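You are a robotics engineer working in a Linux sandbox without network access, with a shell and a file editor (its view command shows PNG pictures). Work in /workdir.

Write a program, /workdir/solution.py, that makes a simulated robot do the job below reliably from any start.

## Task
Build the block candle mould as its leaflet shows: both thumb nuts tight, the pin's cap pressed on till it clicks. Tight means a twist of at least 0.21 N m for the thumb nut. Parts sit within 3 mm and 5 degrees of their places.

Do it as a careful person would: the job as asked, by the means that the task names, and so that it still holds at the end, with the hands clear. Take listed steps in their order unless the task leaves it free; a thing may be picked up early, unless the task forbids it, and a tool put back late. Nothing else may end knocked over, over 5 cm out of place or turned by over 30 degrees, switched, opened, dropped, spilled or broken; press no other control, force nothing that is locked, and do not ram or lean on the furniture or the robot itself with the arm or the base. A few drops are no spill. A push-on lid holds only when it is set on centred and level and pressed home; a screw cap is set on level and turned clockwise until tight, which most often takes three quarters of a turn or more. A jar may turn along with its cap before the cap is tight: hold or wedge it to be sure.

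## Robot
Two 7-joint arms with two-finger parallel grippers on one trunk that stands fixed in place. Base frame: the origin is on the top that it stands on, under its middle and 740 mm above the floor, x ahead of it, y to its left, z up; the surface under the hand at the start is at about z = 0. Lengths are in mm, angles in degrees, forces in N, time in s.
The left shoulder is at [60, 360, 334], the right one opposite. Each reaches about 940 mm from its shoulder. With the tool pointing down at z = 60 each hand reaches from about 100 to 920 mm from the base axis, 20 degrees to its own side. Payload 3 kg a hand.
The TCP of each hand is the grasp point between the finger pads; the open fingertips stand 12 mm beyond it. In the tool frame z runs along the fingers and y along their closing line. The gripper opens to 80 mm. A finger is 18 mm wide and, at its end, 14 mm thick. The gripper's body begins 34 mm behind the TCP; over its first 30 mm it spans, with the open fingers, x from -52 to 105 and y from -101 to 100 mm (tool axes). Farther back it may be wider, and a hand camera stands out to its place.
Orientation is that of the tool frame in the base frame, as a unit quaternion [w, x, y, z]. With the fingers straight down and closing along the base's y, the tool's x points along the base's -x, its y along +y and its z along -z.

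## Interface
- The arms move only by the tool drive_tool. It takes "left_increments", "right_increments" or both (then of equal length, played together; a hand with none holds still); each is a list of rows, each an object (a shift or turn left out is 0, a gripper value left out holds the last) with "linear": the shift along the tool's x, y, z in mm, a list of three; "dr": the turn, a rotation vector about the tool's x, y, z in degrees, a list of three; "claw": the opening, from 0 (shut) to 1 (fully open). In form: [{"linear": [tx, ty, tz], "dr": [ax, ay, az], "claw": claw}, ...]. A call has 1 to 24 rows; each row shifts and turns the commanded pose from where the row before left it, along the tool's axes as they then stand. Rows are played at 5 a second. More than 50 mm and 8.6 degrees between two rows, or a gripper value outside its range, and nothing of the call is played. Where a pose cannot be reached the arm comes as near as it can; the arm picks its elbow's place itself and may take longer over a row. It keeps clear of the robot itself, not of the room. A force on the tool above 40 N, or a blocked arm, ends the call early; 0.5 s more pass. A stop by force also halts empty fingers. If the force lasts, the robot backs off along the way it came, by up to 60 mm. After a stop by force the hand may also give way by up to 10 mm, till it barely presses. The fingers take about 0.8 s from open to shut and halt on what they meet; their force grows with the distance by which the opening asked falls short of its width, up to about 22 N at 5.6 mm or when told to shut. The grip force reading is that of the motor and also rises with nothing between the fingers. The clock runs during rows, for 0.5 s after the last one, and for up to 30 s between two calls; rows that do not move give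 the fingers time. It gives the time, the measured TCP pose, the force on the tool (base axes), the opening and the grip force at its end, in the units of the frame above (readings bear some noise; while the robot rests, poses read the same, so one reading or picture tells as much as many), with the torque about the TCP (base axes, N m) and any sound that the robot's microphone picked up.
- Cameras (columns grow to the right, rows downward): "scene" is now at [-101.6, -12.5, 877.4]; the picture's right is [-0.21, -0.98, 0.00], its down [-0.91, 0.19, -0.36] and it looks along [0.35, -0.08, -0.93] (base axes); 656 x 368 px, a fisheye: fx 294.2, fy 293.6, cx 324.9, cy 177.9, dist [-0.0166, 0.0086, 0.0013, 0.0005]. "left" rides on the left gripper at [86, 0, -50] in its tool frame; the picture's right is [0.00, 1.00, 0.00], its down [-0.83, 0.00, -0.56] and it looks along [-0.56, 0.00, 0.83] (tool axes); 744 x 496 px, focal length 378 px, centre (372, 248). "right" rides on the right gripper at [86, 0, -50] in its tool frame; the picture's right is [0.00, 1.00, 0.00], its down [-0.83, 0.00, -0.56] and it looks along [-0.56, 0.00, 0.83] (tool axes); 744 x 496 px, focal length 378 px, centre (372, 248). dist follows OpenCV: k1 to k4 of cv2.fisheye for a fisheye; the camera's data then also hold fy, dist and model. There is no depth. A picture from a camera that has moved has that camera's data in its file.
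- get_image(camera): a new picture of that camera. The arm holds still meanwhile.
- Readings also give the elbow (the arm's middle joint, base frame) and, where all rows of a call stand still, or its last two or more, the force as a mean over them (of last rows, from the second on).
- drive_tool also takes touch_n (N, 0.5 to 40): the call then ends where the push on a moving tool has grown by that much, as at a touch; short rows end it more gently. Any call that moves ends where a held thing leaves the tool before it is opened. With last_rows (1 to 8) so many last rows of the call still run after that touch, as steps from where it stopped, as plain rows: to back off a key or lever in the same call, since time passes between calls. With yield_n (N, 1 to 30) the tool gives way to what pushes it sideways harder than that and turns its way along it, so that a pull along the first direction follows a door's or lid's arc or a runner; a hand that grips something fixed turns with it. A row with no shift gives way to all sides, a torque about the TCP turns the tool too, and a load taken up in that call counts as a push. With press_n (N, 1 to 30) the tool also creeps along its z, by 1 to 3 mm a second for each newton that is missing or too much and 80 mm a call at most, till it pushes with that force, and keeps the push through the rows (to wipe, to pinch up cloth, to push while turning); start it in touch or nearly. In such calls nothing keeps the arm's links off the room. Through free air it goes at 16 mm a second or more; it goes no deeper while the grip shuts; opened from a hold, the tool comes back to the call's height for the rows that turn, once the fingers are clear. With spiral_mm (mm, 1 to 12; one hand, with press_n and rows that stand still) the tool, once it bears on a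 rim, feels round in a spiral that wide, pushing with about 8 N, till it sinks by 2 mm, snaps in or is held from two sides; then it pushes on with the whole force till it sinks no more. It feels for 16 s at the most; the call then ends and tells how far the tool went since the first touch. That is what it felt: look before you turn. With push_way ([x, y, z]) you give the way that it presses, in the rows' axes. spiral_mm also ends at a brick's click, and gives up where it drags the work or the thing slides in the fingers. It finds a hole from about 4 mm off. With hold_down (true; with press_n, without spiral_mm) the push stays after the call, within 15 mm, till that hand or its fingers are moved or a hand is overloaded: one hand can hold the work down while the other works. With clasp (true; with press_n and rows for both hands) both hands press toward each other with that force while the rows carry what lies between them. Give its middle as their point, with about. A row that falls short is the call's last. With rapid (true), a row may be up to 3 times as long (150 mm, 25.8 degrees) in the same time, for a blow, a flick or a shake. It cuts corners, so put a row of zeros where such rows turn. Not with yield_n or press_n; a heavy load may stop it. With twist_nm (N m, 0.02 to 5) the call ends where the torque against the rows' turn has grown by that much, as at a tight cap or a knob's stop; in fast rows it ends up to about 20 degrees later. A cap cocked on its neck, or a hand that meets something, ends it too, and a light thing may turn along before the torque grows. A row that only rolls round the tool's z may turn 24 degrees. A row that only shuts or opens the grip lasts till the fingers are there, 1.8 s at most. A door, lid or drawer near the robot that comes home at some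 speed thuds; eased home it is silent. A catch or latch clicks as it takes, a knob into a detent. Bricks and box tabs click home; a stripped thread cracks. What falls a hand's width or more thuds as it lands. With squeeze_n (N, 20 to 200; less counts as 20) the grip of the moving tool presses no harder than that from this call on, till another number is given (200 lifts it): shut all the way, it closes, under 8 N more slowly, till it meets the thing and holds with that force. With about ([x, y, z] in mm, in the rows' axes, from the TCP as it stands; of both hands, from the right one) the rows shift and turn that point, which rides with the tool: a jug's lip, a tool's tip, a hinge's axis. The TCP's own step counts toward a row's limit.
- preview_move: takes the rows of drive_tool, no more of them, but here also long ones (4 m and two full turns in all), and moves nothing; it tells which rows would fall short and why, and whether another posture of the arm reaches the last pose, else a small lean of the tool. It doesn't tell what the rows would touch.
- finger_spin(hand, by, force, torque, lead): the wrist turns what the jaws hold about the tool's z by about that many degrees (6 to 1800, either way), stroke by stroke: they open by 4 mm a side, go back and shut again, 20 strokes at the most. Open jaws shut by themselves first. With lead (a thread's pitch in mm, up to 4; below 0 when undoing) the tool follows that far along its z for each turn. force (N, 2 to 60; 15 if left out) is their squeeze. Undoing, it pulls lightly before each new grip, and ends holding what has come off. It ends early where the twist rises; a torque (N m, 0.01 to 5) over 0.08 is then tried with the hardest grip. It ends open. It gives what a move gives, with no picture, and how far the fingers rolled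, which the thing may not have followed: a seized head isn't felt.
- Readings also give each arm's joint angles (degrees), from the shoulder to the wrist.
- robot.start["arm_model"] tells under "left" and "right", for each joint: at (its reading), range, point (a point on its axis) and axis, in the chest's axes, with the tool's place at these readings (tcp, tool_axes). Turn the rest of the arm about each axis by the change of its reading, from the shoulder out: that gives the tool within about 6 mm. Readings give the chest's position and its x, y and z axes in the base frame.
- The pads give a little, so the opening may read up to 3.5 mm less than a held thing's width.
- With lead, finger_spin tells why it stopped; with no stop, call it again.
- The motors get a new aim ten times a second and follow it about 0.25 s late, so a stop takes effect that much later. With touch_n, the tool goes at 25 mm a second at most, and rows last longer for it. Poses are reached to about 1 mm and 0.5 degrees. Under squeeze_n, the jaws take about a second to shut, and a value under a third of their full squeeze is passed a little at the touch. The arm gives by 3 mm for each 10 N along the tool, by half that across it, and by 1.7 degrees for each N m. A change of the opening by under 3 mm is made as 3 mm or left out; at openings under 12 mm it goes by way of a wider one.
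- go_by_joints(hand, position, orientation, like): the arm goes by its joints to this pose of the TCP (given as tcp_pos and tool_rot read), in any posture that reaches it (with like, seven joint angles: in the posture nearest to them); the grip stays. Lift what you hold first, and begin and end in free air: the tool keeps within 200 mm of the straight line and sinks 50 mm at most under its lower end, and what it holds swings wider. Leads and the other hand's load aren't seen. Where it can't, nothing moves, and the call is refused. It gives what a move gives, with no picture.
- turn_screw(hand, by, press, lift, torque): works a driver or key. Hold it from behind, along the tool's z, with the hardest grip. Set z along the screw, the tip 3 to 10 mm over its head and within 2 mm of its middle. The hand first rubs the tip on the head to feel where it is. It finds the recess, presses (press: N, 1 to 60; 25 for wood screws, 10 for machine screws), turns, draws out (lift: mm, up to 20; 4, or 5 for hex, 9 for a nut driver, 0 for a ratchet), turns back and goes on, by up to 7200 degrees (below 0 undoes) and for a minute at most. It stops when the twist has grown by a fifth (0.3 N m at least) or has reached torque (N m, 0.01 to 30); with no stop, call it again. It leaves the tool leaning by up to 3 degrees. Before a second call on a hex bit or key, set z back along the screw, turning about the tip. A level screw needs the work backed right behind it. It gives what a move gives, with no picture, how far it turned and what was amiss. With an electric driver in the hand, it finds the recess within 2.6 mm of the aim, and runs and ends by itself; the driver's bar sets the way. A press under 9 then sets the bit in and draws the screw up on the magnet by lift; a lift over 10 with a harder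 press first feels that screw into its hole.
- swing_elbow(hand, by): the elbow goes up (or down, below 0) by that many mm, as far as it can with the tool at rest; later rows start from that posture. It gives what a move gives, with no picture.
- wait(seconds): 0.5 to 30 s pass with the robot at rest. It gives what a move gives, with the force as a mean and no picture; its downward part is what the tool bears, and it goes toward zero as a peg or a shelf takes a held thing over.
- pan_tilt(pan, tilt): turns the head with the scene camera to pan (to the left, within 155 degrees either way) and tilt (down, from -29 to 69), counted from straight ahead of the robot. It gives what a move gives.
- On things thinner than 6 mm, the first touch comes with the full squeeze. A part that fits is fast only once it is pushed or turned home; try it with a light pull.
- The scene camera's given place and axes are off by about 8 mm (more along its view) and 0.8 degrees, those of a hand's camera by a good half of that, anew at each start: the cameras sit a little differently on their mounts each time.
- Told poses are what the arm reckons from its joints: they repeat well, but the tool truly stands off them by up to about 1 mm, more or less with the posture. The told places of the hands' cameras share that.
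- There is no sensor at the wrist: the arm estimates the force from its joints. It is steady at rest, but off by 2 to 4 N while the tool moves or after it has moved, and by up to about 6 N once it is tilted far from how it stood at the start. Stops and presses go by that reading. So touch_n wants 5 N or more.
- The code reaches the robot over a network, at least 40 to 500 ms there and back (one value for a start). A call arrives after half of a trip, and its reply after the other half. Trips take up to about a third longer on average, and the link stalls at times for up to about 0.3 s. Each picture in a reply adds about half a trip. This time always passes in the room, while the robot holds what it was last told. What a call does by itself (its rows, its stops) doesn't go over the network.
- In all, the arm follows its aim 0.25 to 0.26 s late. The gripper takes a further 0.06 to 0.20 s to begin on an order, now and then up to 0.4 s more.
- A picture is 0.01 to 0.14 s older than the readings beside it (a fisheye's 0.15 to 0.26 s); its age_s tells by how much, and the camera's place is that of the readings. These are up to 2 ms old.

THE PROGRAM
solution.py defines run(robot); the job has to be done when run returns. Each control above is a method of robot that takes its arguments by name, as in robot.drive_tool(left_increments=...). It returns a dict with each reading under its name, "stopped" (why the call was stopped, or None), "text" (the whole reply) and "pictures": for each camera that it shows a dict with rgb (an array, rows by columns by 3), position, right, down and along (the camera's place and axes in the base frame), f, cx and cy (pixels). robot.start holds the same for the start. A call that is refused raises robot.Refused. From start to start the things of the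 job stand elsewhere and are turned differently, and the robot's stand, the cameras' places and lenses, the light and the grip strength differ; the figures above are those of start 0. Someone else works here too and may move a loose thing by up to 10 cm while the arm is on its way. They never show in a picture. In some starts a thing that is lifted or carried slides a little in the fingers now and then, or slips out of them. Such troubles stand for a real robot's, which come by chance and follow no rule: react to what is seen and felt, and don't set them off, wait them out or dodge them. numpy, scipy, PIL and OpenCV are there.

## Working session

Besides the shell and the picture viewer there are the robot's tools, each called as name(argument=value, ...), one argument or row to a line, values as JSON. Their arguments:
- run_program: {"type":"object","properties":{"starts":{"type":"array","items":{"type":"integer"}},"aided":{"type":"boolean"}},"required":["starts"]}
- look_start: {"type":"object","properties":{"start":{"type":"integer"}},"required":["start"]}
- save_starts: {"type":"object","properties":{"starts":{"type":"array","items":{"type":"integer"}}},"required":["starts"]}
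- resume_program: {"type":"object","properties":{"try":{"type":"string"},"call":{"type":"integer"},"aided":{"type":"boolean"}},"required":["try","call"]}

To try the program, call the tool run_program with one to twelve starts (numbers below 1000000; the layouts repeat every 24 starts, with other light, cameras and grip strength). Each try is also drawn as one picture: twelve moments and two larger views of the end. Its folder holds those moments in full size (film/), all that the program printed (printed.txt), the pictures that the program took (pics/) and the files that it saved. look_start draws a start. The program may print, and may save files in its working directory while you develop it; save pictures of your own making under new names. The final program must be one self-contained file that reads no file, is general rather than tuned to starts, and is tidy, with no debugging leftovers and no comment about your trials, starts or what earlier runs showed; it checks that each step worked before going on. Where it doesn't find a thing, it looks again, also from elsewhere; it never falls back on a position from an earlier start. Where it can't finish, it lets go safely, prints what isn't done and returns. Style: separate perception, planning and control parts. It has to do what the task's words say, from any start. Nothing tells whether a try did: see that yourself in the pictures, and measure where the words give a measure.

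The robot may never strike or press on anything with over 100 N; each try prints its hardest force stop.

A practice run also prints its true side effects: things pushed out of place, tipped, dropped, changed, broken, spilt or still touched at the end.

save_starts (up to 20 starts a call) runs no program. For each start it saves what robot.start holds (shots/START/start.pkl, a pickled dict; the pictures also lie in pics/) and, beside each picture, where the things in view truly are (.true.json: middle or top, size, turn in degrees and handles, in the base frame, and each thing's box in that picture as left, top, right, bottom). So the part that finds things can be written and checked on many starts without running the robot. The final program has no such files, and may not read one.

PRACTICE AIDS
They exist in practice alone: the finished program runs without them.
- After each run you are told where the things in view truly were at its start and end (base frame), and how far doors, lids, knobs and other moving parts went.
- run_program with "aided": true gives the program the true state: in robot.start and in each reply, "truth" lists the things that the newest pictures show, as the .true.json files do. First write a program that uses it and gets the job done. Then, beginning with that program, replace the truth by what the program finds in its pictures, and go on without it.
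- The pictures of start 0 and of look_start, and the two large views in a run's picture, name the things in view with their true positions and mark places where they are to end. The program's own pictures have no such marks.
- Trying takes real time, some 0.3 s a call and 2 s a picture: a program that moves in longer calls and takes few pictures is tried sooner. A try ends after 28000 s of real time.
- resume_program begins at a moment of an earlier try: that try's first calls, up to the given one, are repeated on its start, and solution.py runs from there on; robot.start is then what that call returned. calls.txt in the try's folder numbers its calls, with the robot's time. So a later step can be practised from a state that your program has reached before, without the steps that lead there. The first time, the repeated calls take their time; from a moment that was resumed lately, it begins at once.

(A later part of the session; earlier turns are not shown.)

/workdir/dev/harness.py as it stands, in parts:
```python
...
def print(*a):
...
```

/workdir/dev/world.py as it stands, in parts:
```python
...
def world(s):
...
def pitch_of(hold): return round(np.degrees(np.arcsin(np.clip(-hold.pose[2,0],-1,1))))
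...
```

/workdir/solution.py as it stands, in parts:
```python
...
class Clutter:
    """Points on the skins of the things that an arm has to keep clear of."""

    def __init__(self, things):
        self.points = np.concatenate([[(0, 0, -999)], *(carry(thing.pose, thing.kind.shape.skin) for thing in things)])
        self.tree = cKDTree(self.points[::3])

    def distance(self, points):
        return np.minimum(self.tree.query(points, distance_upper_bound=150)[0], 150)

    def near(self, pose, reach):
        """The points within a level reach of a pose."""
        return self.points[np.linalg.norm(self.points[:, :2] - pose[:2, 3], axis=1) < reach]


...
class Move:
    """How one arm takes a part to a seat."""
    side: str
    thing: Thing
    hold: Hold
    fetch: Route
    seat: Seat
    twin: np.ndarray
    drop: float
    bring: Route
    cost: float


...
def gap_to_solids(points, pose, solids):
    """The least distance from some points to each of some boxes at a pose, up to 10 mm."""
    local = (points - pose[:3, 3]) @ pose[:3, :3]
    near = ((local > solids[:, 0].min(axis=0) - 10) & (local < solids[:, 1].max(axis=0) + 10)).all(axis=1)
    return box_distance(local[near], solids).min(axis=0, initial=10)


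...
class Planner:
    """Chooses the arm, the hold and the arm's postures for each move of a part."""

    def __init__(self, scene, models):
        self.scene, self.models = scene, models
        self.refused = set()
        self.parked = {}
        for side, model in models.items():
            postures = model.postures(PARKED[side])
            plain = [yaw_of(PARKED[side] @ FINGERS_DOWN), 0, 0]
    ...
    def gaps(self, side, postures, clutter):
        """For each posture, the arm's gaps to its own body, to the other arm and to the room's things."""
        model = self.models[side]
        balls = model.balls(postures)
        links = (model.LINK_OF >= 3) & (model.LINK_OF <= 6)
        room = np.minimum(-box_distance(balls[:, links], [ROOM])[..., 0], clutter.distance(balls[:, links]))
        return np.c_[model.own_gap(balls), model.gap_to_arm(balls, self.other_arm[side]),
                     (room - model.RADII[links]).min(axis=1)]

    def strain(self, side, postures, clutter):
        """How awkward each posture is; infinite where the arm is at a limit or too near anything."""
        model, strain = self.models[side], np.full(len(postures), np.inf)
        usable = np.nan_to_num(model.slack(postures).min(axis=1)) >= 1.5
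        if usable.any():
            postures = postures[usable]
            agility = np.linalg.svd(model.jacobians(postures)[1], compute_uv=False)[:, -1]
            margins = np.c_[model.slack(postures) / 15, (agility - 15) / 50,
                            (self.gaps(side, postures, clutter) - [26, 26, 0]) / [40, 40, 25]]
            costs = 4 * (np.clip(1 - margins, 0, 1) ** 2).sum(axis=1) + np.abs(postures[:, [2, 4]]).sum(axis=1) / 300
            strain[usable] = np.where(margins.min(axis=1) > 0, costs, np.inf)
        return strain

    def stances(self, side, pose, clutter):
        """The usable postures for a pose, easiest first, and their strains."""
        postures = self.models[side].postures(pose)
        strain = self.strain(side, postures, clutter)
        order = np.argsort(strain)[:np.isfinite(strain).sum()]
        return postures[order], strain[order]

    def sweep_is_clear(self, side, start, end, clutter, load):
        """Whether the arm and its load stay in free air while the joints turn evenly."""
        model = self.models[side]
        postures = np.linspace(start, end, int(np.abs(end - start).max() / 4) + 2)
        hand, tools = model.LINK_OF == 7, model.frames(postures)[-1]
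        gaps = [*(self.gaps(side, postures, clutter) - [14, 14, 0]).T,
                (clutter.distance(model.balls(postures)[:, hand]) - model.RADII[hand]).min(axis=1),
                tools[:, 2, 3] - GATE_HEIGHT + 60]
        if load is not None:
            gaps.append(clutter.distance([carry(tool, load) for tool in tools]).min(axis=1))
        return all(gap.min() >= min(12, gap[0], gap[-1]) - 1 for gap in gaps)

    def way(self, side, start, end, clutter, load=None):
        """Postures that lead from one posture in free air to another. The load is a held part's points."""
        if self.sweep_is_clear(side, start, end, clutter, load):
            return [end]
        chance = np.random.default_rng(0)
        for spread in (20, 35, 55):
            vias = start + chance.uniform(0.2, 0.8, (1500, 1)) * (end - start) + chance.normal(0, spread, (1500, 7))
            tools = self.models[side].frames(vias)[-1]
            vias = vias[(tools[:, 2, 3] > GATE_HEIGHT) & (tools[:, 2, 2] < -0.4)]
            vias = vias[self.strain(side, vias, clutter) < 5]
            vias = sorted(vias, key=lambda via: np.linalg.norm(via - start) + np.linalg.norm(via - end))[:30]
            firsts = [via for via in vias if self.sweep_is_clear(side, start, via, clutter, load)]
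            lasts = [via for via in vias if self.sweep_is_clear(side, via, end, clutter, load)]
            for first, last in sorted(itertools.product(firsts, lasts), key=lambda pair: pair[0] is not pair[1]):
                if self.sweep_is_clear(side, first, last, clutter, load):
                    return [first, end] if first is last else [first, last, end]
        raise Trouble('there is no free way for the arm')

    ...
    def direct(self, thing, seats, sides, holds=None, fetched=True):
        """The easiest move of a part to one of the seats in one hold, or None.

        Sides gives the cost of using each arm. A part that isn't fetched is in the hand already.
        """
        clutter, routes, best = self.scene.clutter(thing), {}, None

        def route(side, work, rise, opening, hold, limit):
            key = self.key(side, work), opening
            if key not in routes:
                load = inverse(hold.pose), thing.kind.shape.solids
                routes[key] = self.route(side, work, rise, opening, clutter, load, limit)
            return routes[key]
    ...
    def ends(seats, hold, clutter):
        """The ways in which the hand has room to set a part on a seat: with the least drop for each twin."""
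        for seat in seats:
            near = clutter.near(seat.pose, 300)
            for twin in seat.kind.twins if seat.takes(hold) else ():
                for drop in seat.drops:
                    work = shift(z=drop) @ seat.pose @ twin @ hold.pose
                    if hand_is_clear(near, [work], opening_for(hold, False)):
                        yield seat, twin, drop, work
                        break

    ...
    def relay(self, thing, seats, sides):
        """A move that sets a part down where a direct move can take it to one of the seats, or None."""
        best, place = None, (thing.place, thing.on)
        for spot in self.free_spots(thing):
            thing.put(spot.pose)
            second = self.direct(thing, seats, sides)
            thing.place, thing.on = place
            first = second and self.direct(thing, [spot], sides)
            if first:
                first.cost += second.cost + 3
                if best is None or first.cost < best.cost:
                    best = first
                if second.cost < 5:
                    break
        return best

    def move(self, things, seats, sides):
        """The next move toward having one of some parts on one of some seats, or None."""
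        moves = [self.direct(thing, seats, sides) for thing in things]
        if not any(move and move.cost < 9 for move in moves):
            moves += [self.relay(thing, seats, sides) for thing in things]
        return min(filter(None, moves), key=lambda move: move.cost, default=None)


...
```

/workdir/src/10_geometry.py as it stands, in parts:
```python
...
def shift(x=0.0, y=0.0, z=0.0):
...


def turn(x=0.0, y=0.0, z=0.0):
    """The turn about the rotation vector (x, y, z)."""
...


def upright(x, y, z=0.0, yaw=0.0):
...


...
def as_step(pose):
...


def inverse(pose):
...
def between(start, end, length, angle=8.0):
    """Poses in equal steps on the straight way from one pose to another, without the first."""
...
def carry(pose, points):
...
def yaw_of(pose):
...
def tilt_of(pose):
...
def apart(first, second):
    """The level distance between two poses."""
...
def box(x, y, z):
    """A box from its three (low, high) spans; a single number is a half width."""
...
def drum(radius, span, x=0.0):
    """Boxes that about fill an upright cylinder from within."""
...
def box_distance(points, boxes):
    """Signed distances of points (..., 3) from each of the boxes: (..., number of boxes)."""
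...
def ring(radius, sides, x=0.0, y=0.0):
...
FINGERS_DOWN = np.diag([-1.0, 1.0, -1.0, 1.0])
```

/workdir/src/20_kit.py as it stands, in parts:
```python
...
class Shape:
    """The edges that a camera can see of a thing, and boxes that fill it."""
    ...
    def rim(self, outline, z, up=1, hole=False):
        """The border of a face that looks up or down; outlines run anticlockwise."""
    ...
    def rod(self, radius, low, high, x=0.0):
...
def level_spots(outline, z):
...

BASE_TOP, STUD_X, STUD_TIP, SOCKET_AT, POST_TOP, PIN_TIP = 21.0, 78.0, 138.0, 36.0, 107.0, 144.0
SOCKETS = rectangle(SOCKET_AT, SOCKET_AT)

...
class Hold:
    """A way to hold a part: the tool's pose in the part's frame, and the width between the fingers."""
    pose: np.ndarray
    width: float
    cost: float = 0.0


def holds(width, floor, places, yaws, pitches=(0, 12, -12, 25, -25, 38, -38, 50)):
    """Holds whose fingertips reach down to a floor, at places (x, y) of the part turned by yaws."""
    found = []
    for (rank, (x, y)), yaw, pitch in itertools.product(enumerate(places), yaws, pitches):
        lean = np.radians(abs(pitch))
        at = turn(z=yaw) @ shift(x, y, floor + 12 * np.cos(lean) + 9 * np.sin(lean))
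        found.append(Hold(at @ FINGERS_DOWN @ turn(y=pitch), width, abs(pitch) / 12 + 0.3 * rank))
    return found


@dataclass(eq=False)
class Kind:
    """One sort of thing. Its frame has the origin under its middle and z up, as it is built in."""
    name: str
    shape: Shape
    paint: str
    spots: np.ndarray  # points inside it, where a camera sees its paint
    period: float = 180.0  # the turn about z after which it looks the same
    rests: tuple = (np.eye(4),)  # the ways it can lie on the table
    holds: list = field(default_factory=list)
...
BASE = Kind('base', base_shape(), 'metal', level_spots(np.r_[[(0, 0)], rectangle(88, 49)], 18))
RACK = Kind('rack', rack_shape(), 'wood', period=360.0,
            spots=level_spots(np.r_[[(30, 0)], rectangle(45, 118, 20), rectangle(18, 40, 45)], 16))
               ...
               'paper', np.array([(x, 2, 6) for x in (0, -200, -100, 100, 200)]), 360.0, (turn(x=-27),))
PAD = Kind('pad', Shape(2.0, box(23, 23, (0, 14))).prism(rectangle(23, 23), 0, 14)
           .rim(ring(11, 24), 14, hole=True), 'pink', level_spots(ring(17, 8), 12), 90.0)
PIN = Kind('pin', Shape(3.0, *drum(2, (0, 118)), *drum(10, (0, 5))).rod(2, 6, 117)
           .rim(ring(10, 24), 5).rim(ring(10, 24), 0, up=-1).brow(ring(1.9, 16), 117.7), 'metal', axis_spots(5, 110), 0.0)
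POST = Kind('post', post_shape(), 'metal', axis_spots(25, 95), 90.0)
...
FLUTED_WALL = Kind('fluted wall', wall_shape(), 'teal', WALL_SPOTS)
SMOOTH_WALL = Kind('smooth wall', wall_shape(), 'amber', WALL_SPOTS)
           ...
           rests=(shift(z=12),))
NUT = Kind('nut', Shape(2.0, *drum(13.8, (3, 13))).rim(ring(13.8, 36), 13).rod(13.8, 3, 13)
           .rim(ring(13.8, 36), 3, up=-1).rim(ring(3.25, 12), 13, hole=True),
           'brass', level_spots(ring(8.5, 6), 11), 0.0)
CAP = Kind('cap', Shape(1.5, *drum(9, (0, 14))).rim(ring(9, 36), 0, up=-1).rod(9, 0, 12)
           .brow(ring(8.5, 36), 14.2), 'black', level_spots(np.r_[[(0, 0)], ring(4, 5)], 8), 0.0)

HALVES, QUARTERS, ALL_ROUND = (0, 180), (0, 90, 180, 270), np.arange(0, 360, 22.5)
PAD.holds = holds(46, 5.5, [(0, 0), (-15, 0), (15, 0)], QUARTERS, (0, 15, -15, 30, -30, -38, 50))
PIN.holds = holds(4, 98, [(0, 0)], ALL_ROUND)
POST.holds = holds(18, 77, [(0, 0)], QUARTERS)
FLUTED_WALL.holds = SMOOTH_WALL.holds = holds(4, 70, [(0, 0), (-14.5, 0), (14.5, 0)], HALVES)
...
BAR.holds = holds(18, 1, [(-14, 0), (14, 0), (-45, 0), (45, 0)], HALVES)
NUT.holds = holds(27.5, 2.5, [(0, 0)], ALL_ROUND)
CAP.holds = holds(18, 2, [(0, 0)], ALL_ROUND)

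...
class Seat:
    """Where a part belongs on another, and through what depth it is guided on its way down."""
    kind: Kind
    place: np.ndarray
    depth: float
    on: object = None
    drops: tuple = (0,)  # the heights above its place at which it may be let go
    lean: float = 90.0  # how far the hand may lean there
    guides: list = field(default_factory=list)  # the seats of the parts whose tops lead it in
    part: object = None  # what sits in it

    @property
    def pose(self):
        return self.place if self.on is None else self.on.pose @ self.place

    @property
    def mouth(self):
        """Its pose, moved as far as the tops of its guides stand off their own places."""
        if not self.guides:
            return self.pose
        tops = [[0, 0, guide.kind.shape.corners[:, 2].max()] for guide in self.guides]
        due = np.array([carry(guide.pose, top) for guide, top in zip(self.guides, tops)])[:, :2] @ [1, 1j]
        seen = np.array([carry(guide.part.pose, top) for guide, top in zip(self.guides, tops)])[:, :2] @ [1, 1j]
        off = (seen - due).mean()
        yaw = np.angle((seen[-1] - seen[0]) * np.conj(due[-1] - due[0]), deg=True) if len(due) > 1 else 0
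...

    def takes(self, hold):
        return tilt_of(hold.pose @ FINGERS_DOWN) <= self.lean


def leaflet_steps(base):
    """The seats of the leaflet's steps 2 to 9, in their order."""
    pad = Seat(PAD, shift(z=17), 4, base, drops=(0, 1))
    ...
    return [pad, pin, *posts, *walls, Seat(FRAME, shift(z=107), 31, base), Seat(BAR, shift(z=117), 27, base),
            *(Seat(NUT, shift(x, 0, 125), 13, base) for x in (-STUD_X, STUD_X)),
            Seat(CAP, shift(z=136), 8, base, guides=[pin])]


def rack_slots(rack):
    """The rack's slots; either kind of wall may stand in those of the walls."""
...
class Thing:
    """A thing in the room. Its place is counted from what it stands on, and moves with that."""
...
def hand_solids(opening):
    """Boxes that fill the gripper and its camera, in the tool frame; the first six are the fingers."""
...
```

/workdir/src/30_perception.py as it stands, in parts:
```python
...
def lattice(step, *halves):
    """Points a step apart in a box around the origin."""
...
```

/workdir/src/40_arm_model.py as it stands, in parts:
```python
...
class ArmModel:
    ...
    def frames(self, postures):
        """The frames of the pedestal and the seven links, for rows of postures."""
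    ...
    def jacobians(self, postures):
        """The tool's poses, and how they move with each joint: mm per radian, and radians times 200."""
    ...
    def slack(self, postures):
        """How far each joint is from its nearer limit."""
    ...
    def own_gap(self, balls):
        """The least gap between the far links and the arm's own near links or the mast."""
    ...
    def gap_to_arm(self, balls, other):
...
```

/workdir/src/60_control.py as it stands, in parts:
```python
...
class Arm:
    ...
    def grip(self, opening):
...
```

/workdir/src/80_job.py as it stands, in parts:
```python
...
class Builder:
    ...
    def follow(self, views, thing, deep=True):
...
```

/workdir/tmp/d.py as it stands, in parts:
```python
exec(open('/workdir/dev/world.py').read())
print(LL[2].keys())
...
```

```bash
cd /workdir && python3 - <<'EOF'
import re
p='src/20_kit.py'; s=open(p).read()
s=s.replace('''    width: float
    cost: float = 0.0


def holds(width, floor, places, yaws, pitches=(0, 12, -12, 25, -25, 38, -38, 50)):''','''    width: float
    cost: float = 0.0
    rough: bool = False  # good only for moving the part to a better spot


def holds(width, floor, places, yaws, pitches=(0, 12, -12, 25, -25, 38, -38, 50)):''')
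s=s.replace('''    return found


@dataclass(eq=False)
class Kind:''','''    return found


def rough_holds(width, floor, reaches, yaws):
    """Holds on the near side of a low part by a hand that leans as far as the table lets it."""
    leaning = [hold for reach in reaches for side, pitch in ((-1, -24), (1, 46))
               for hold in holds(width, floor, [(side * reach, 0)], yaws, [pitch])]
    return [Hold(hold.pose, width, 4 + np.hypot(*hold.pose[:2, 3]) / width, True) for hold in leaning]


@dataclass(eq=False)
class Kind:''')
s=s.replace('''PAD = Kind('pad',''','''REST = Kind('rest', Shape(5.0, box(42, 75, (0, 12))), 'wood', np.zeros((0, 3)))
PAD = Kind('pad',''')
s=s.replace('''NUT = Kind('nut', Shape(2.0, *drum(13.8, (3, 13))).rim(ring(13.8, 36), 13).rod(13.8, 3, 13)
           .rim(ring(13.8, 36), 3, up=-1).rim(ring(3.25, 12), 13, hole=True),
           'brass', level_spots(ring(8.5, 6), 11), 0.0)''','''NUT = Kind('nut', Shape(2.0, *drum(13.8, (4, 14))).rim(ring(13.8, 36), 14).rod(13.8, 4, 14)
           .rim(ring(13.8, 36), 4, up=-1).rim(ring(3.25, 12), 14, hole=True),
           'brass', level_spots(ring(8.5, 6), 12), 0.0)''')
s=s.replace("QUARTERS, (0, 15, -15, 30, -30, -38, 50))\n","QUARTERS, (0, 15, -15, 30, -30, -38, 50))\nPAD.holds += rough_holds(46, 2, (15, 23), QUARTERS)\n")
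s=s.replace("NUT.holds = holds(27.5, 2.5, [(0, 0)], ALL_ROUND)","NUT.holds = holds(27.5, 3, [(0, 0)], ALL_ROUND) + rough_holds(27.5, 2, (4, 8), ALL_ROUND)")
s=s.replace("CAP.holds = holds(18, 2, [(0, 0)], ALL_ROUND)","CAP.holds = holds(18, 2, [(0, 0)], ALL_ROUND) + rough_holds(18, 2, (4, 7), ALL_ROUND)")
s=s.replace("    lean: float = 90.0  # how far the hand may lean there\n","")
s=s.replace('''
    def takes(self, hold):
        return tilt_of(hold.pose @ FINGERS_DOWN) <= self.lean
''','')
s=s.replace("*(Seat(NUT, shift(x, 0, 125), 13, base) for x in (-STUD_X, STUD_X)),","*(Seat(NUT, shift(x, 0, BAR_TOP + THREAD), 6.5, base) for x in (-STUD_X, STUD_X)),")
s=s.replace("BASE_TOP, STUD_X, STUD_TIP, SOCKET_AT, POST_TOP, PIN_TIP = 21.0, 78.0, 138.0, 36.0, 107.0, 144.0\n","BASE_TOP, POST_TOP, BAR_TOP, STUD_TIP, STUD_X, SOCKET_AT = 21.0, 107.0, 125.0, 138.0, 78.0, 36.0\nTHREAD, LEAD = 6.5, 1.0  # how far a nut is screwed down from where it drops to, and how far with each turn\n")
s=s.replace('''    kind: Kind
    place: np.ndarray
    on: object = None

    @property
    def pose(self):
        return self.place if self.on is None else self.on.pose @ self.place

    def put(self, pose, on=None):
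        self.place, self.on = pose if on is None else inverse(on.pose) @ pose, on
''','''    kind: Kind
    place: np.ndarray
    on: object = None
    drift: np.ndarray = field(default_factory=shift)  # how far off its place the latest pictures show it

    @property
    def anchor(self):
        return self.place if self.on is None else self.on.pose @ self.place

    @property
    def pose(self):
        return self.anchor @ self.drift

    def put(self, pose, on=None):
        self.place, self.on, self.drift = pose if on is None else inverse(on.pose) @ pose, on, shift()
''')
open(p,'w').write(s)
EOF
cat > src/50_planner.py <<'EOF'


class Clutter:
    """Points on the skins of the things that an arm has to keep clear of."""

    def __init__(self, things, others):
        self.points = np.concatenate([[(0, 0, -999)], others,
                                      *(carry(thing.pose, thing.kind.shape.skin) for thing in things)])
        self.tree = cKDTree(self.points[::3])

    def distance(self, points):
        return np.minimum(self.tree.query(points, distance_upper_bound=150)[0], 150)

    def near(self, pose, reach):
        """The points within a level reach of a pose."""
        return self.points[np.linalg.norm(self.points[:, :2] - pose[:2, 3], axis=1) < reach]


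class Scene:
    """What the program knows of the things on the table. A part in a hand is not among them."""

    def __init__(self):
        self.things, self.table = [], None
        self.strangers = np.zeros((0, 3))  # points on things that are no part of the job

    def all_of(self, kind):
        return [thing for thing in self.things if thing.kind is kind]

    def blockers(self, *without):
        return [(thing.pose, thing.kind.shape.solids) for thing in self.things if thing not in without]

    def clutter(self, without=None, filled=()):
        """The clutter without one thing, as it will be once some more seats are filled."""
        coming = [Thing(seat.kind, seat.pose) for seat in filled]
        return Clutter([thing for thing in self.things if thing is not without] + coming, self.strangers)

    def free_slots(self, kind):
        slots = [slot for rack in self.all_of(RACK) for slot in rack_slots(rack) if slot.kind is kind]
        return [slot for slot in slots if all(apart(slot.pose, thing.pose) > 10 for thing in self.things)]


@dataclass(eq=False)
class Route:
    """A way between a gate high over the table and a pose for work, from which it rises straight up."""
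    side: str
    gate: np.ndarray
    above: np.ndarray
    lifted: np.ndarray
    work: np.ndarray
    posture: np.ndarray  # at the gate
    cost: float


@dataclass(eq=False)
class Move:
    """How one arm takes a part to a seat."""
    thing: Thing
    hold: Hold
    fetch: Route
    seat: Seat
    twin: np.ndarray
    drop: float
    bring: Route
    cost: float


GATE_HEIGHT = 330.0
ROOM = box((-400, 720), (-1000, 560), (12, 1400))  # the arms stay within this
PARKED = {'left': upright(300, 370, 540) @ FINGERS_DOWN, 'right': upright(250, -590, 540, -45) @ FINGERS_DOWN}
ARM_COSTS = {'right': 0.0, 'left': 2.0}
STROKE = 60.0  # how far a nut is turned in one grip
# How a route may bow on its way up: a step and a tilt toward a bearing, which is 0 away from the shoulder.
BOWS = ((0, 0, 0), (45, 0, 0), (0, 15, 0), (90, 0, 0), (-45, 0, 0), (40, 15, 70), (40, 15, -70), (-90, 0, 0),
        (0, -15, 0))


def gap_to_solids(points, pose, solids):
    """The least distance from some points to each of some boxes at a pose, up to 10 mm."""
    local = (points - pose[:3, 3]) @ pose[:3, :3]
    near = ((local > solids[:, 0].min(axis=0) - 10) & (local < solids[:, 1].max(axis=0) + 10)).all(axis=1)
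    return box_distance(local[near], solids).min(axis=0, initial=10)


def hand_is_clear(points, poses, opening):
    solids = hand_solids(opening)
    needed = np.where(np.arange(len(solids)) < 6, 0.8, 4.0)
    for pose in poses:
        lowest = pose[2, 3] + (solids * pose[2, :3]).min(axis=1).sum(axis=1)
        if (lowest < needed).any() or (
                gap_to_solids(points[points[:, 2] > lowest.min() - 5], pose, solids) < needed).any():
            return False
    return True


def opening_for(hold, taking):
    return min(80.0, max(hold.width + (16 if taking else 8), 13))


def stroke_poses(axis, start, steps=8):
    """The poses of a tool that turns a nut clockwise about an upright axis."""
    pivot = shift(*axis[:3, 3])
    return [pivot @ turn(z=-STROKE * k / steps) @ inverse(pivot) @ start for k in range(steps + 1)]


class Planner:
    """Chooses the arm, the hold and the arm's postures for each move of a part."""

    def __init__(self, scene, models):
        self.scene, self.models = scene, models
        self.refused = []  # the routes that the robot said it can't follow
        self.parked = {}
        for side, model in models.items():
            postures = model.postures(PARKED[side])
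            plain = [yaw_of(PARKED[side] @ FINGERS_DOWN), 0, 0]
            self.parked[side] = postures[np.abs(postures[:, [0, 2, 4]] - plain).sum(axis=1).argmin()]
        self.other_arm = {side: models[other].balls(self.parked[other])
                          for side, other in itertools.permutations(models)}

    def gaps(self, side, postures, clutter):
        """For each posture, the arm's gaps to its own body, to the other arm and to the room's things."""
        model = self.models[side]
        balls = model.balls(postures)
        links = (model.LINK_OF >= 3) & (model.LINK_OF <= 6)
        room = np.minimum(-box_distance(balls[:, links], [ROOM])[..., 0], clutter.distance(balls[:, links]))
        return np.c_[model.own_gap(balls), model.gap_to_arm(balls, self.other_arm[side]),
                     (room - model.RADII[links]).min(axis=1)]

    def strain(self, side, postures, clutter):
        """How awkward each posture is; infinite where the arm is at a limit or too near anything."""
        model, strain = self.models[side], np.full(len(postures), np.inf)
        usable = np.nan_to_num(model.slack(postures).min(axis=1)) >= 1.5
        if usable.any():
            postures = postures[usable]
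            agility = np.linalg.svd(model.jacobians(postures)[1], compute_uv=False)[:, -1]
            margins = np.c_[model.slack(postures) / 15, (agility - 15) / 50,
                            (self.gaps(side, postures, clutter) - [20, 20, 0]) / [46, 46, 25]]
            costs = 4 * (np.clip(1 - margins, 0, 1) ** 2).sum(axis=1) + np.abs(postures[:, [2, 4]]).sum(axis=1) / 300
            strain[usable] = np.where(margins.min(axis=1) > 0, costs, np.inf)
        return strain

    def stances(self, side, pose, clutter):
        """The usable postures for a pose, easiest first, and their strains."""
        postures = self.models[side].postures(pose)
        strain = self.strain(side, postures, clutter)
        order = np.argsort(strain)[:np.isfinite(strain).sum()]
        return postures[order], strain[order]

    def trace(self, side, starts, poses, clutter):
        """Follows poses from several postures. Gives the last postures and the cost of each way."""
        model = self.models[side]
        chain = model.follow(starts, poses)
        worst = self.strain(side, chain[::-2].reshape(-1, 7), clutter).reshape(-1, len(starts)).max(axis=0)
        cramped = np.nan_to_num(model.slack(chain)).min(axis=(0, 2)) < 8
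        return chain[-1], 0.3 * worst + 2.5 * cramped

    def sweep_is_clear(self, side, start, end, clutter, load):
        """Whether the arm and its load stay in free air while the joints turn evenly."""
        model = self.models[side]
        postures = np.linspace(start, end, int(np.abs(end - start).max() / 4) + 2)
        hand, tools = model.LINK_OF == 7, model.frames(postures)[-1]
        gaps = [*(self.gaps(side, postures, clutter) - [14, 14, 0]).T,
                (clutter.distance(model.balls(postures)[:, hand]) - model.RADII[hand]).min(axis=1),
                tools[:, 2, 3] - GATE_HEIGHT + 60]
        if load is not None:
            gaps.append(clutter.distance([carry(tool, load) for tool in tools]).min(axis=1))
        return all(gap.min() >= min(12, gap[0], gap[-1]) - 1 for gap in gaps)

    def way(self, side, start, end, load=None):
        """Postures that lead from one posture in free air to another. The load is a held part's points."""
        clutter = self.scene.clutter()
        if self.sweep_is_clear(side, start, end, clutter, load):
            return [end]
        chance = np.random.default_rng(0)
        for spread in (20, 35, 55):
            vias = start + chance.uniform(0.2, 0.8, (1500, 1)) * (end - start) + chance.normal(0, spread, (1500, 7))
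            tools = self.models[side].frames(vias)[-1]
            vias = vias[(tools[:, 2, 3] > GATE_HEIGHT) & (tools[:, 2, 2] < -0.4)]
            vias = vias[self.strain(side, vias, clutter) < 5]
            vias = sorted(vias, key=lambda via: np.linalg.norm(via - start) + np.linalg.norm(via - end))[:30]
            firsts = [via for via in vias if self.sweep_is_clear(side, start, via, clutter, load)]
            lasts = [via for via in vias if self.sweep_is_clear(side, via, end, clutter, load)]
            for first, last in sorted(itertools.product(firsts, lasts), key=lambda pair: pair[0] is not pair[1]):
                if self.sweep_is_clear(side, first, last, clutter, load):
                    return [first, end] if first is last else [first, last, end]
        return None

    def route(self, side, kind, hold, work, rise, opening, clutter, limit=np.inf, stroke=()):
        """The easiest route by which a hand gets to a part and away again, with it or without, or None.

        The stroke is a row of poses that the hand has to go through from the pose for work.
        """
        model, near = self.models[side], clutter.near(work, 300)
        if not hand_is_clear(near, [work, *stroke], opening):
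            return None
        starts, strain = self.stances(side, work, clutter)
        lifted = between(work, shift(z=rise) @ work, 12)
        if not len(starts) or strain[0] > limit or not hand_is_clear(near, lifted, opening):
            return None
        some = np.unique((np.linspace(0, 1, 26) ** 1.5 * (len(starts) - 1)).astype(int))
        strain = strain[some] + (2 * self.trace(side, starts[some], stroke, clutter)[1] if stroke else 0)
        starts = model.follow(starts[some], lifted[::-2][::-1])[-1]
        usable = np.isfinite(strain + self.strain(side, starts, clutter))
        starts, strain, best = starts[usable], strain[usable], None
        with_part = np.r_[near, carry(work @ inverse(hold.pose), kind.shape.skin)]
        outward = np.degrees(np.arctan2(*(work[:2, 3] - model.shoulder[:2])[::-1]))
        for step, tilt, bearing in BOWS if usable.any() else ():
            pivot = upright(*lifted[-1][:3, 3], outward + bearing)
            above = pivot @ shift(step, 0, 40) @ turn(y=tilt) @ inverse(pivot) @ lifted[-1]
            gate = shift(z=max(GATE_HEIGHT - above[2, 3], 1)) @ above
            way = between(lifted[-1], above, 15) + between(above, gate, 30)
            if hand_is_clear(with_part, way, opening) and all(
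                    gap_to_solids(near, pose @ inverse(hold.pose), kind.shape.solids).min() > 3 for pose in way):
                ends, costs = self.trace(side, starts, way, clutter)
                costs += strain + abs(step) / 150 + abs(tilt) / 25 + self.doubt(side, work, ends)
                if costs.min() < (np.inf if best is None else best.cost):
                    best = Route(side, gate, above, lifted[-1], work, ends[costs.argmin()], costs.min())
                if costs.min() < strain.min() + 1:
                    break
        return best

    def doubt(self, side, work, postures):
        """What it costs more to try a route like some that were refused."""
        costs = np.zeros(len(postures))
        for route in self.refused:
            off = as_step(inverse(route.work) @ work)
            if route.side == side and np.linalg.norm(off[:3]) < 20 and np.linalg.norm(off[3:]) < 30:
                same = (np.abs(postures - route.posture).max(axis=1) < 20) & (np.abs(off).max() < 3)
                costs += np.where(same, np.inf, 1.5)
        return costs

    def direct(self, thing, seats, grip=None, filled=()):
        """The easiest move of a part to one of the seats in one hold, or None.

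        With a grip, the part is in that hand already. The move is made once some more seats are filled.
        """
        clutter, kind, routes, best = self.scene.clutter(thing, filled), thing.kind, {}, None

        def route(side, hold, work, rise, opening, limit):
            key = side, rise, opening, *work.round(2).ravel()
            if key not in routes:
                routes[key] = self.route(side, kind, hold, work, rise, opening, clutter, limit)
            return routes[key]

        options = [(grip.side, grip.hold)] if grip else itertools.product(ARM_COSTS, kind.holds)
        for side, hold in sorted(options, key=lambda option: ARM_COSTS[option[0]] + option[1].cost):
            spent = ARM_COSTS[side] + hold.cost
            limit = np.inf if best is None else best.cost - spent - 0.8
            if limit < 0:
                break
            ends, fetch = list(self.ends(seats, hold, clutter)), None
            if ends and not grip:
                rise = 6 if hold.rough else 25
                fetch = route(side, hold, thing.pose @ hold.pose, rise, opening_for(hold, True), 2 * limit)
                if fetch is None:
                    continue
                spent += 0.5 * fetch.cost
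            for seat, twin, drop, work in ends:
                bring = route(side, hold, work, seat.depth - drop + 16, opening_for(hold, False), limit)
                cost = np.inf if bring is None else spent + bring.cost + drop / 25
                if cost < (np.inf if best is None else best.cost):
                    best = Move(thing, hold, fetch, seat, twin, drop, bring, cost)
        return best

    @staticmethod
    def ends(seats, hold, clutter):
        """The ways in which the hand has room to set a part on a seat: with the least drop for each twin."""
        for seat in seats:
            near = clutter.near(seat.pose, 300)
            for twin in () if hold.rough and seat.on else seat.kind.twins:
                for drop in seat.drops:
                    work = shift(z=drop) @ seat.pose @ twin @ hold.pose
                    if hand_is_clear(near, [work], opening_for(hold, False)):
                        yield seat, twin, drop, work
                        break

    def free_spots(self, thing, filled=()):
        """Where a part can be set down: in the rack, or on bare table where the arms have most room."""
        if thing.kind in RACKED:
            return self.scene.free_slots(thing.kind)
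        clutter = self.scene.clutter(thing, filled)
        radius = np.linalg.norm(thing.kind.shape.corners[:, :2], axis=1).max()
        spots = lattice(20, 180, 500, 0) + [320, -200, 0]
        spots = spots[(self.scene.table.room(spots) > radius + 8) & (clutter.distance(spots) > radius + 15)]
        reach = np.linalg.norm(spots[:, :2] - self.models['right'].shoulder[:2], axis=1)
        merit = (clutter.distance(spots + [0, 0, 90]) + np.minimum(clutter.distance(spots), 70)
                 - np.maximum(np.abs(reach - 440) - 130, 0))
        chosen = []
        for spot in spots[np.argsort(-merit)]:
            if len(chosen) < 8 and all(np.linalg.norm(spot - other) > 60 for other in chosen):
                chosen.append(spot)
        return [Seat(thing.kind, upright(*spot, yaw), 0) for spot in chosen
                for yaw in np.arange(0, thing.kind.period or 1, 45)]

    def relay(self, thing, seats, grip=None, filled=()):
        """A move that sets a part down where a direct move can take it to one of the seats, or None."""
        best, found = None, dict(vars(thing))
        for spot in self.free_spots(thing, filled):
            thing.put(spot.pose)
            second = self.direct(thing, seats, None, filled)
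            vars(thing).update(found)
            first = second and self.direct(thing, [spot], grip)
            if first:
                first.cost += second.cost + 3
                if best is None or first.cost < best.cost:
                    best = first
                if second.cost < 6:
                    break
        return best

    def move(self, things, seats, grip=None):
        """The next move toward having one of some parts on one of some seats, or None."""
        moves = [self.direct(thing, seats, grip) for thing in things]
        if not any(move and move.cost < 12 for move in moves):
            moves += [self.relay(thing, seats, grip) for thing in things]
        return min(filter(None, moves), key=lambda move: move.cost, default=None)

    def turning(self, nut, place):
        """The easiest hold in which a nut can be turned down to its place, and the route to it, or None."""
        clutter, best, least = self.scene.clutter(nut), None, np.inf
        for side, hold in itertools.product(ARM_COSTS, NUT.holds):
            spent, work = ARM_COSTS[side] + hold.cost, place @ hold.pose
            if not hold.rough and spent < least:
                route = self.route(side, NUT, hold, work, 30, opening_for(hold, False), clutter, least - spent,
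                                   stroke_poses(place, work)[1:])
                if route and spent + route.cost < least:
                    best, least = (hold, route), spent + route.cost
        return best
EOF
python3 - <<'EOF'
p='/workdir/src/20_kit.py'; s=open(p).read()
s=s.replace("\nHALVES, QUARTERS","RACKED = (PIN, POST, FLUTED_WALL, SMOOTH_WALL)\n\nHALVES, QUARTERS")
open(p,'w').write(s)
EOF
cat > dev/t_plan.py <<'EOF'
exec(open('/workdir/dev/world.py').read())
def show(m): return f'{m.bring.side[0]}{-pitch_of(m.hold) or ""}'+(f'd{m.drop}' if m.drop else '')+f'({m.cost:.0f})'
for s in map(int,sys.argv[1:]):
    S,P=world(s); base=S.all_of(BASE)[0]; row=f'{s:2d}'; t=time.time(); steps=leaflet_steps(base)
    for kind in (NUT,CAP):
        seats=[x for x in steps if x.kind is kind]; filled=steps[:steps.index(seats[0])]
        for th in S.all_of(kind):
            if not P.direct(th,seats,None,filled):
                m=P.relay(th,seats,None,filled); row+=f' early {kind.name}:'+(show(m) if m else 'NONE')
                if m: th.put(m.seat.pose@m.twin)
    for seat in steps:
        ths=[x for x in S.all_of(seat.kind) if x.on is not base]; row+=f' {seat.kind.name[:2]}:'
        for k in range(3):
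            m=P.move(ths[:1] if seat.kind is POST else ths,[seat])
            if not m: row+='NONE'; th=ths[0]; break
            row+=show(m); th=m.thing
            if m.seat is seat: break
            th.put(m.seat.pose@m.twin,m.seat.on); row+='>'
        th.place,th.on=seat.place,base
        if seat.kind is NUT:
            r=P.turning(th,shift(z=-THREAD)@seat.pose); row+='+'+(f'{r[1].side[0]}{-pitch_of(r[0])}({r[1].cost:.0f})' if r else 'NONE')
    print(row,round(time.time()-t),flush=True)
EOF
export OMP_NUM_THREADS=1; (timeout 570 python3 dev/t_plan.py 1 3 4 5 0 7 10 12 > tmp/a.txt 2>&1 & timeout 570 python3 dev/t_plan.py 13 15 18 21 20 22 8 > tmp/b.txt 2>&1; wait); cat tmp/a.txt tmp/b.txt
```

```text
 1 pa:r30(4) pi:r(1) po:l12(4) po:r(1) po:r(1) po:r(2) fl:r12d13(2) fl:r-12d6(3) sm:r-25d6(3) sm:r-25d6(3) fr:r(1) ba:r(1) nu:r-12(3)+l0(1) nu:r(1)+r0(0) ca:r-12(2) 52
 3 early cap:r(6) pa:r30(4) pi:r(0) po:r(1) po:r(0) po:r(1) po:r(1) fl:rd13(1) fl:rd13(1) sm:rd13(1) sm:rd13(2) fr:r(1) ba:r(2) nu:r(1)+r12(0) nu:l(2)+r0(0) ca:r(1) 37
 4 early nut:NONE pa:r30(3) pi:r-12(2) po:l(3) po:NONE po:r(2) po:r(2) fl:r-12d6(3) fl:r-25d6(3) sm:l-12d13(5) sm:r-25(4) fr:r(2) ba:r-25(4) nu:r12(3)+l0(0) nu:NONE+r25(0) ca:r-12(3) 252
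 5 pa:r30(4) pi:r(2) po:r12(2) po:l(2) po:r(1) po:r(1) fl:r12d13(2) fl:rd13(2) sm:r-12d6(3) sm:rd13(2) fr:r(1) ba:r-25(4) nu:r(1)+r0(1) nu:r38(7)+l0(0) ca:l(3) 48
 0 pa:r30(6) pi:l(2) po:l(4) po:l(3) po:r12(2) po:l(2) fl:ld13(3) fl:ld13(3) sm:r50d6(7) sm:ld13(4) fr:l(2) ba:l(3) nu:l(2)+l0(1) nu:r-25(3)+l0(0) ca:l(2) 93
 7 pa:r50(6) pi:r(2) po:l12(4) po:r(1) po:r(1) po:r12(2) fl:rd13(1) fl:r-12d6(3) sm:r-12d13(3) sm:rd13(2) fr:r(1) ba:l(3) nu:l(3)+l0(0) nu:r38(4)+r0(0) ca:r(2) 60
13 early cap:r38(12) pa:r30(5) pi:r(1) po:l12(6) po:r(1) po:r(1) po:r(1) fl:rd13(1) fl:r-12d13(3) sm:r-12d6(3) sm:rd13(2) fr:r(1) ba:l(2) nu:r12(2)+l0(0) nu:l-12(4)+r0(0) ca:r(1) 75
15 pa:NONE pi:r12(2) po:l(2) po:l(4) po:r12(2) po:r(1) fl:r25d6(3) fl:r-12d6(3) sm:ld13(3) sm:r-12d6(3) fr:r(2) ba:r-12(3) nu:r(2)+r12(1) nu:r-25(3)+r-38(0) ca:r12(3) 111
18 early nut:NONE pa:r30(4) pi:r(1) po:r(3) po:r(1) po:r(1) po:l(3) fl:rd13(1) fl:rd13(4) sm:rd13(2) sm:rd13(2) fr:r(1) ba:r(2) nu:l-12(6)+l0(0) nu:NONE+r0(0) ca:r(1) 205
21 pa:NONE pi:r12(2) po:r(1) po:l(2) po:r25(4) po:r(1) fl:l12d13(4) fl:rd13(2) sm:r-25d6(3) sm:r-25d6(3) fr:r(1) ba:r(2) nu:r(1)+r0(0) nu:r38(4)+l0(2) ca:r-25(3) 111
20 pa:r30(4) pi:r-25(3) po:r-12(2) po:l(4) po:r25(4) po:r12(2) fl:l12d13(5) fl:r-25d6(3) sm:ld13(3) sm:r-25(3) fr:r(1) ba:r-12(3) nu:r(1)+r12(0) nu:r38(5)+r38(5) ca:r-25(3) 59
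```

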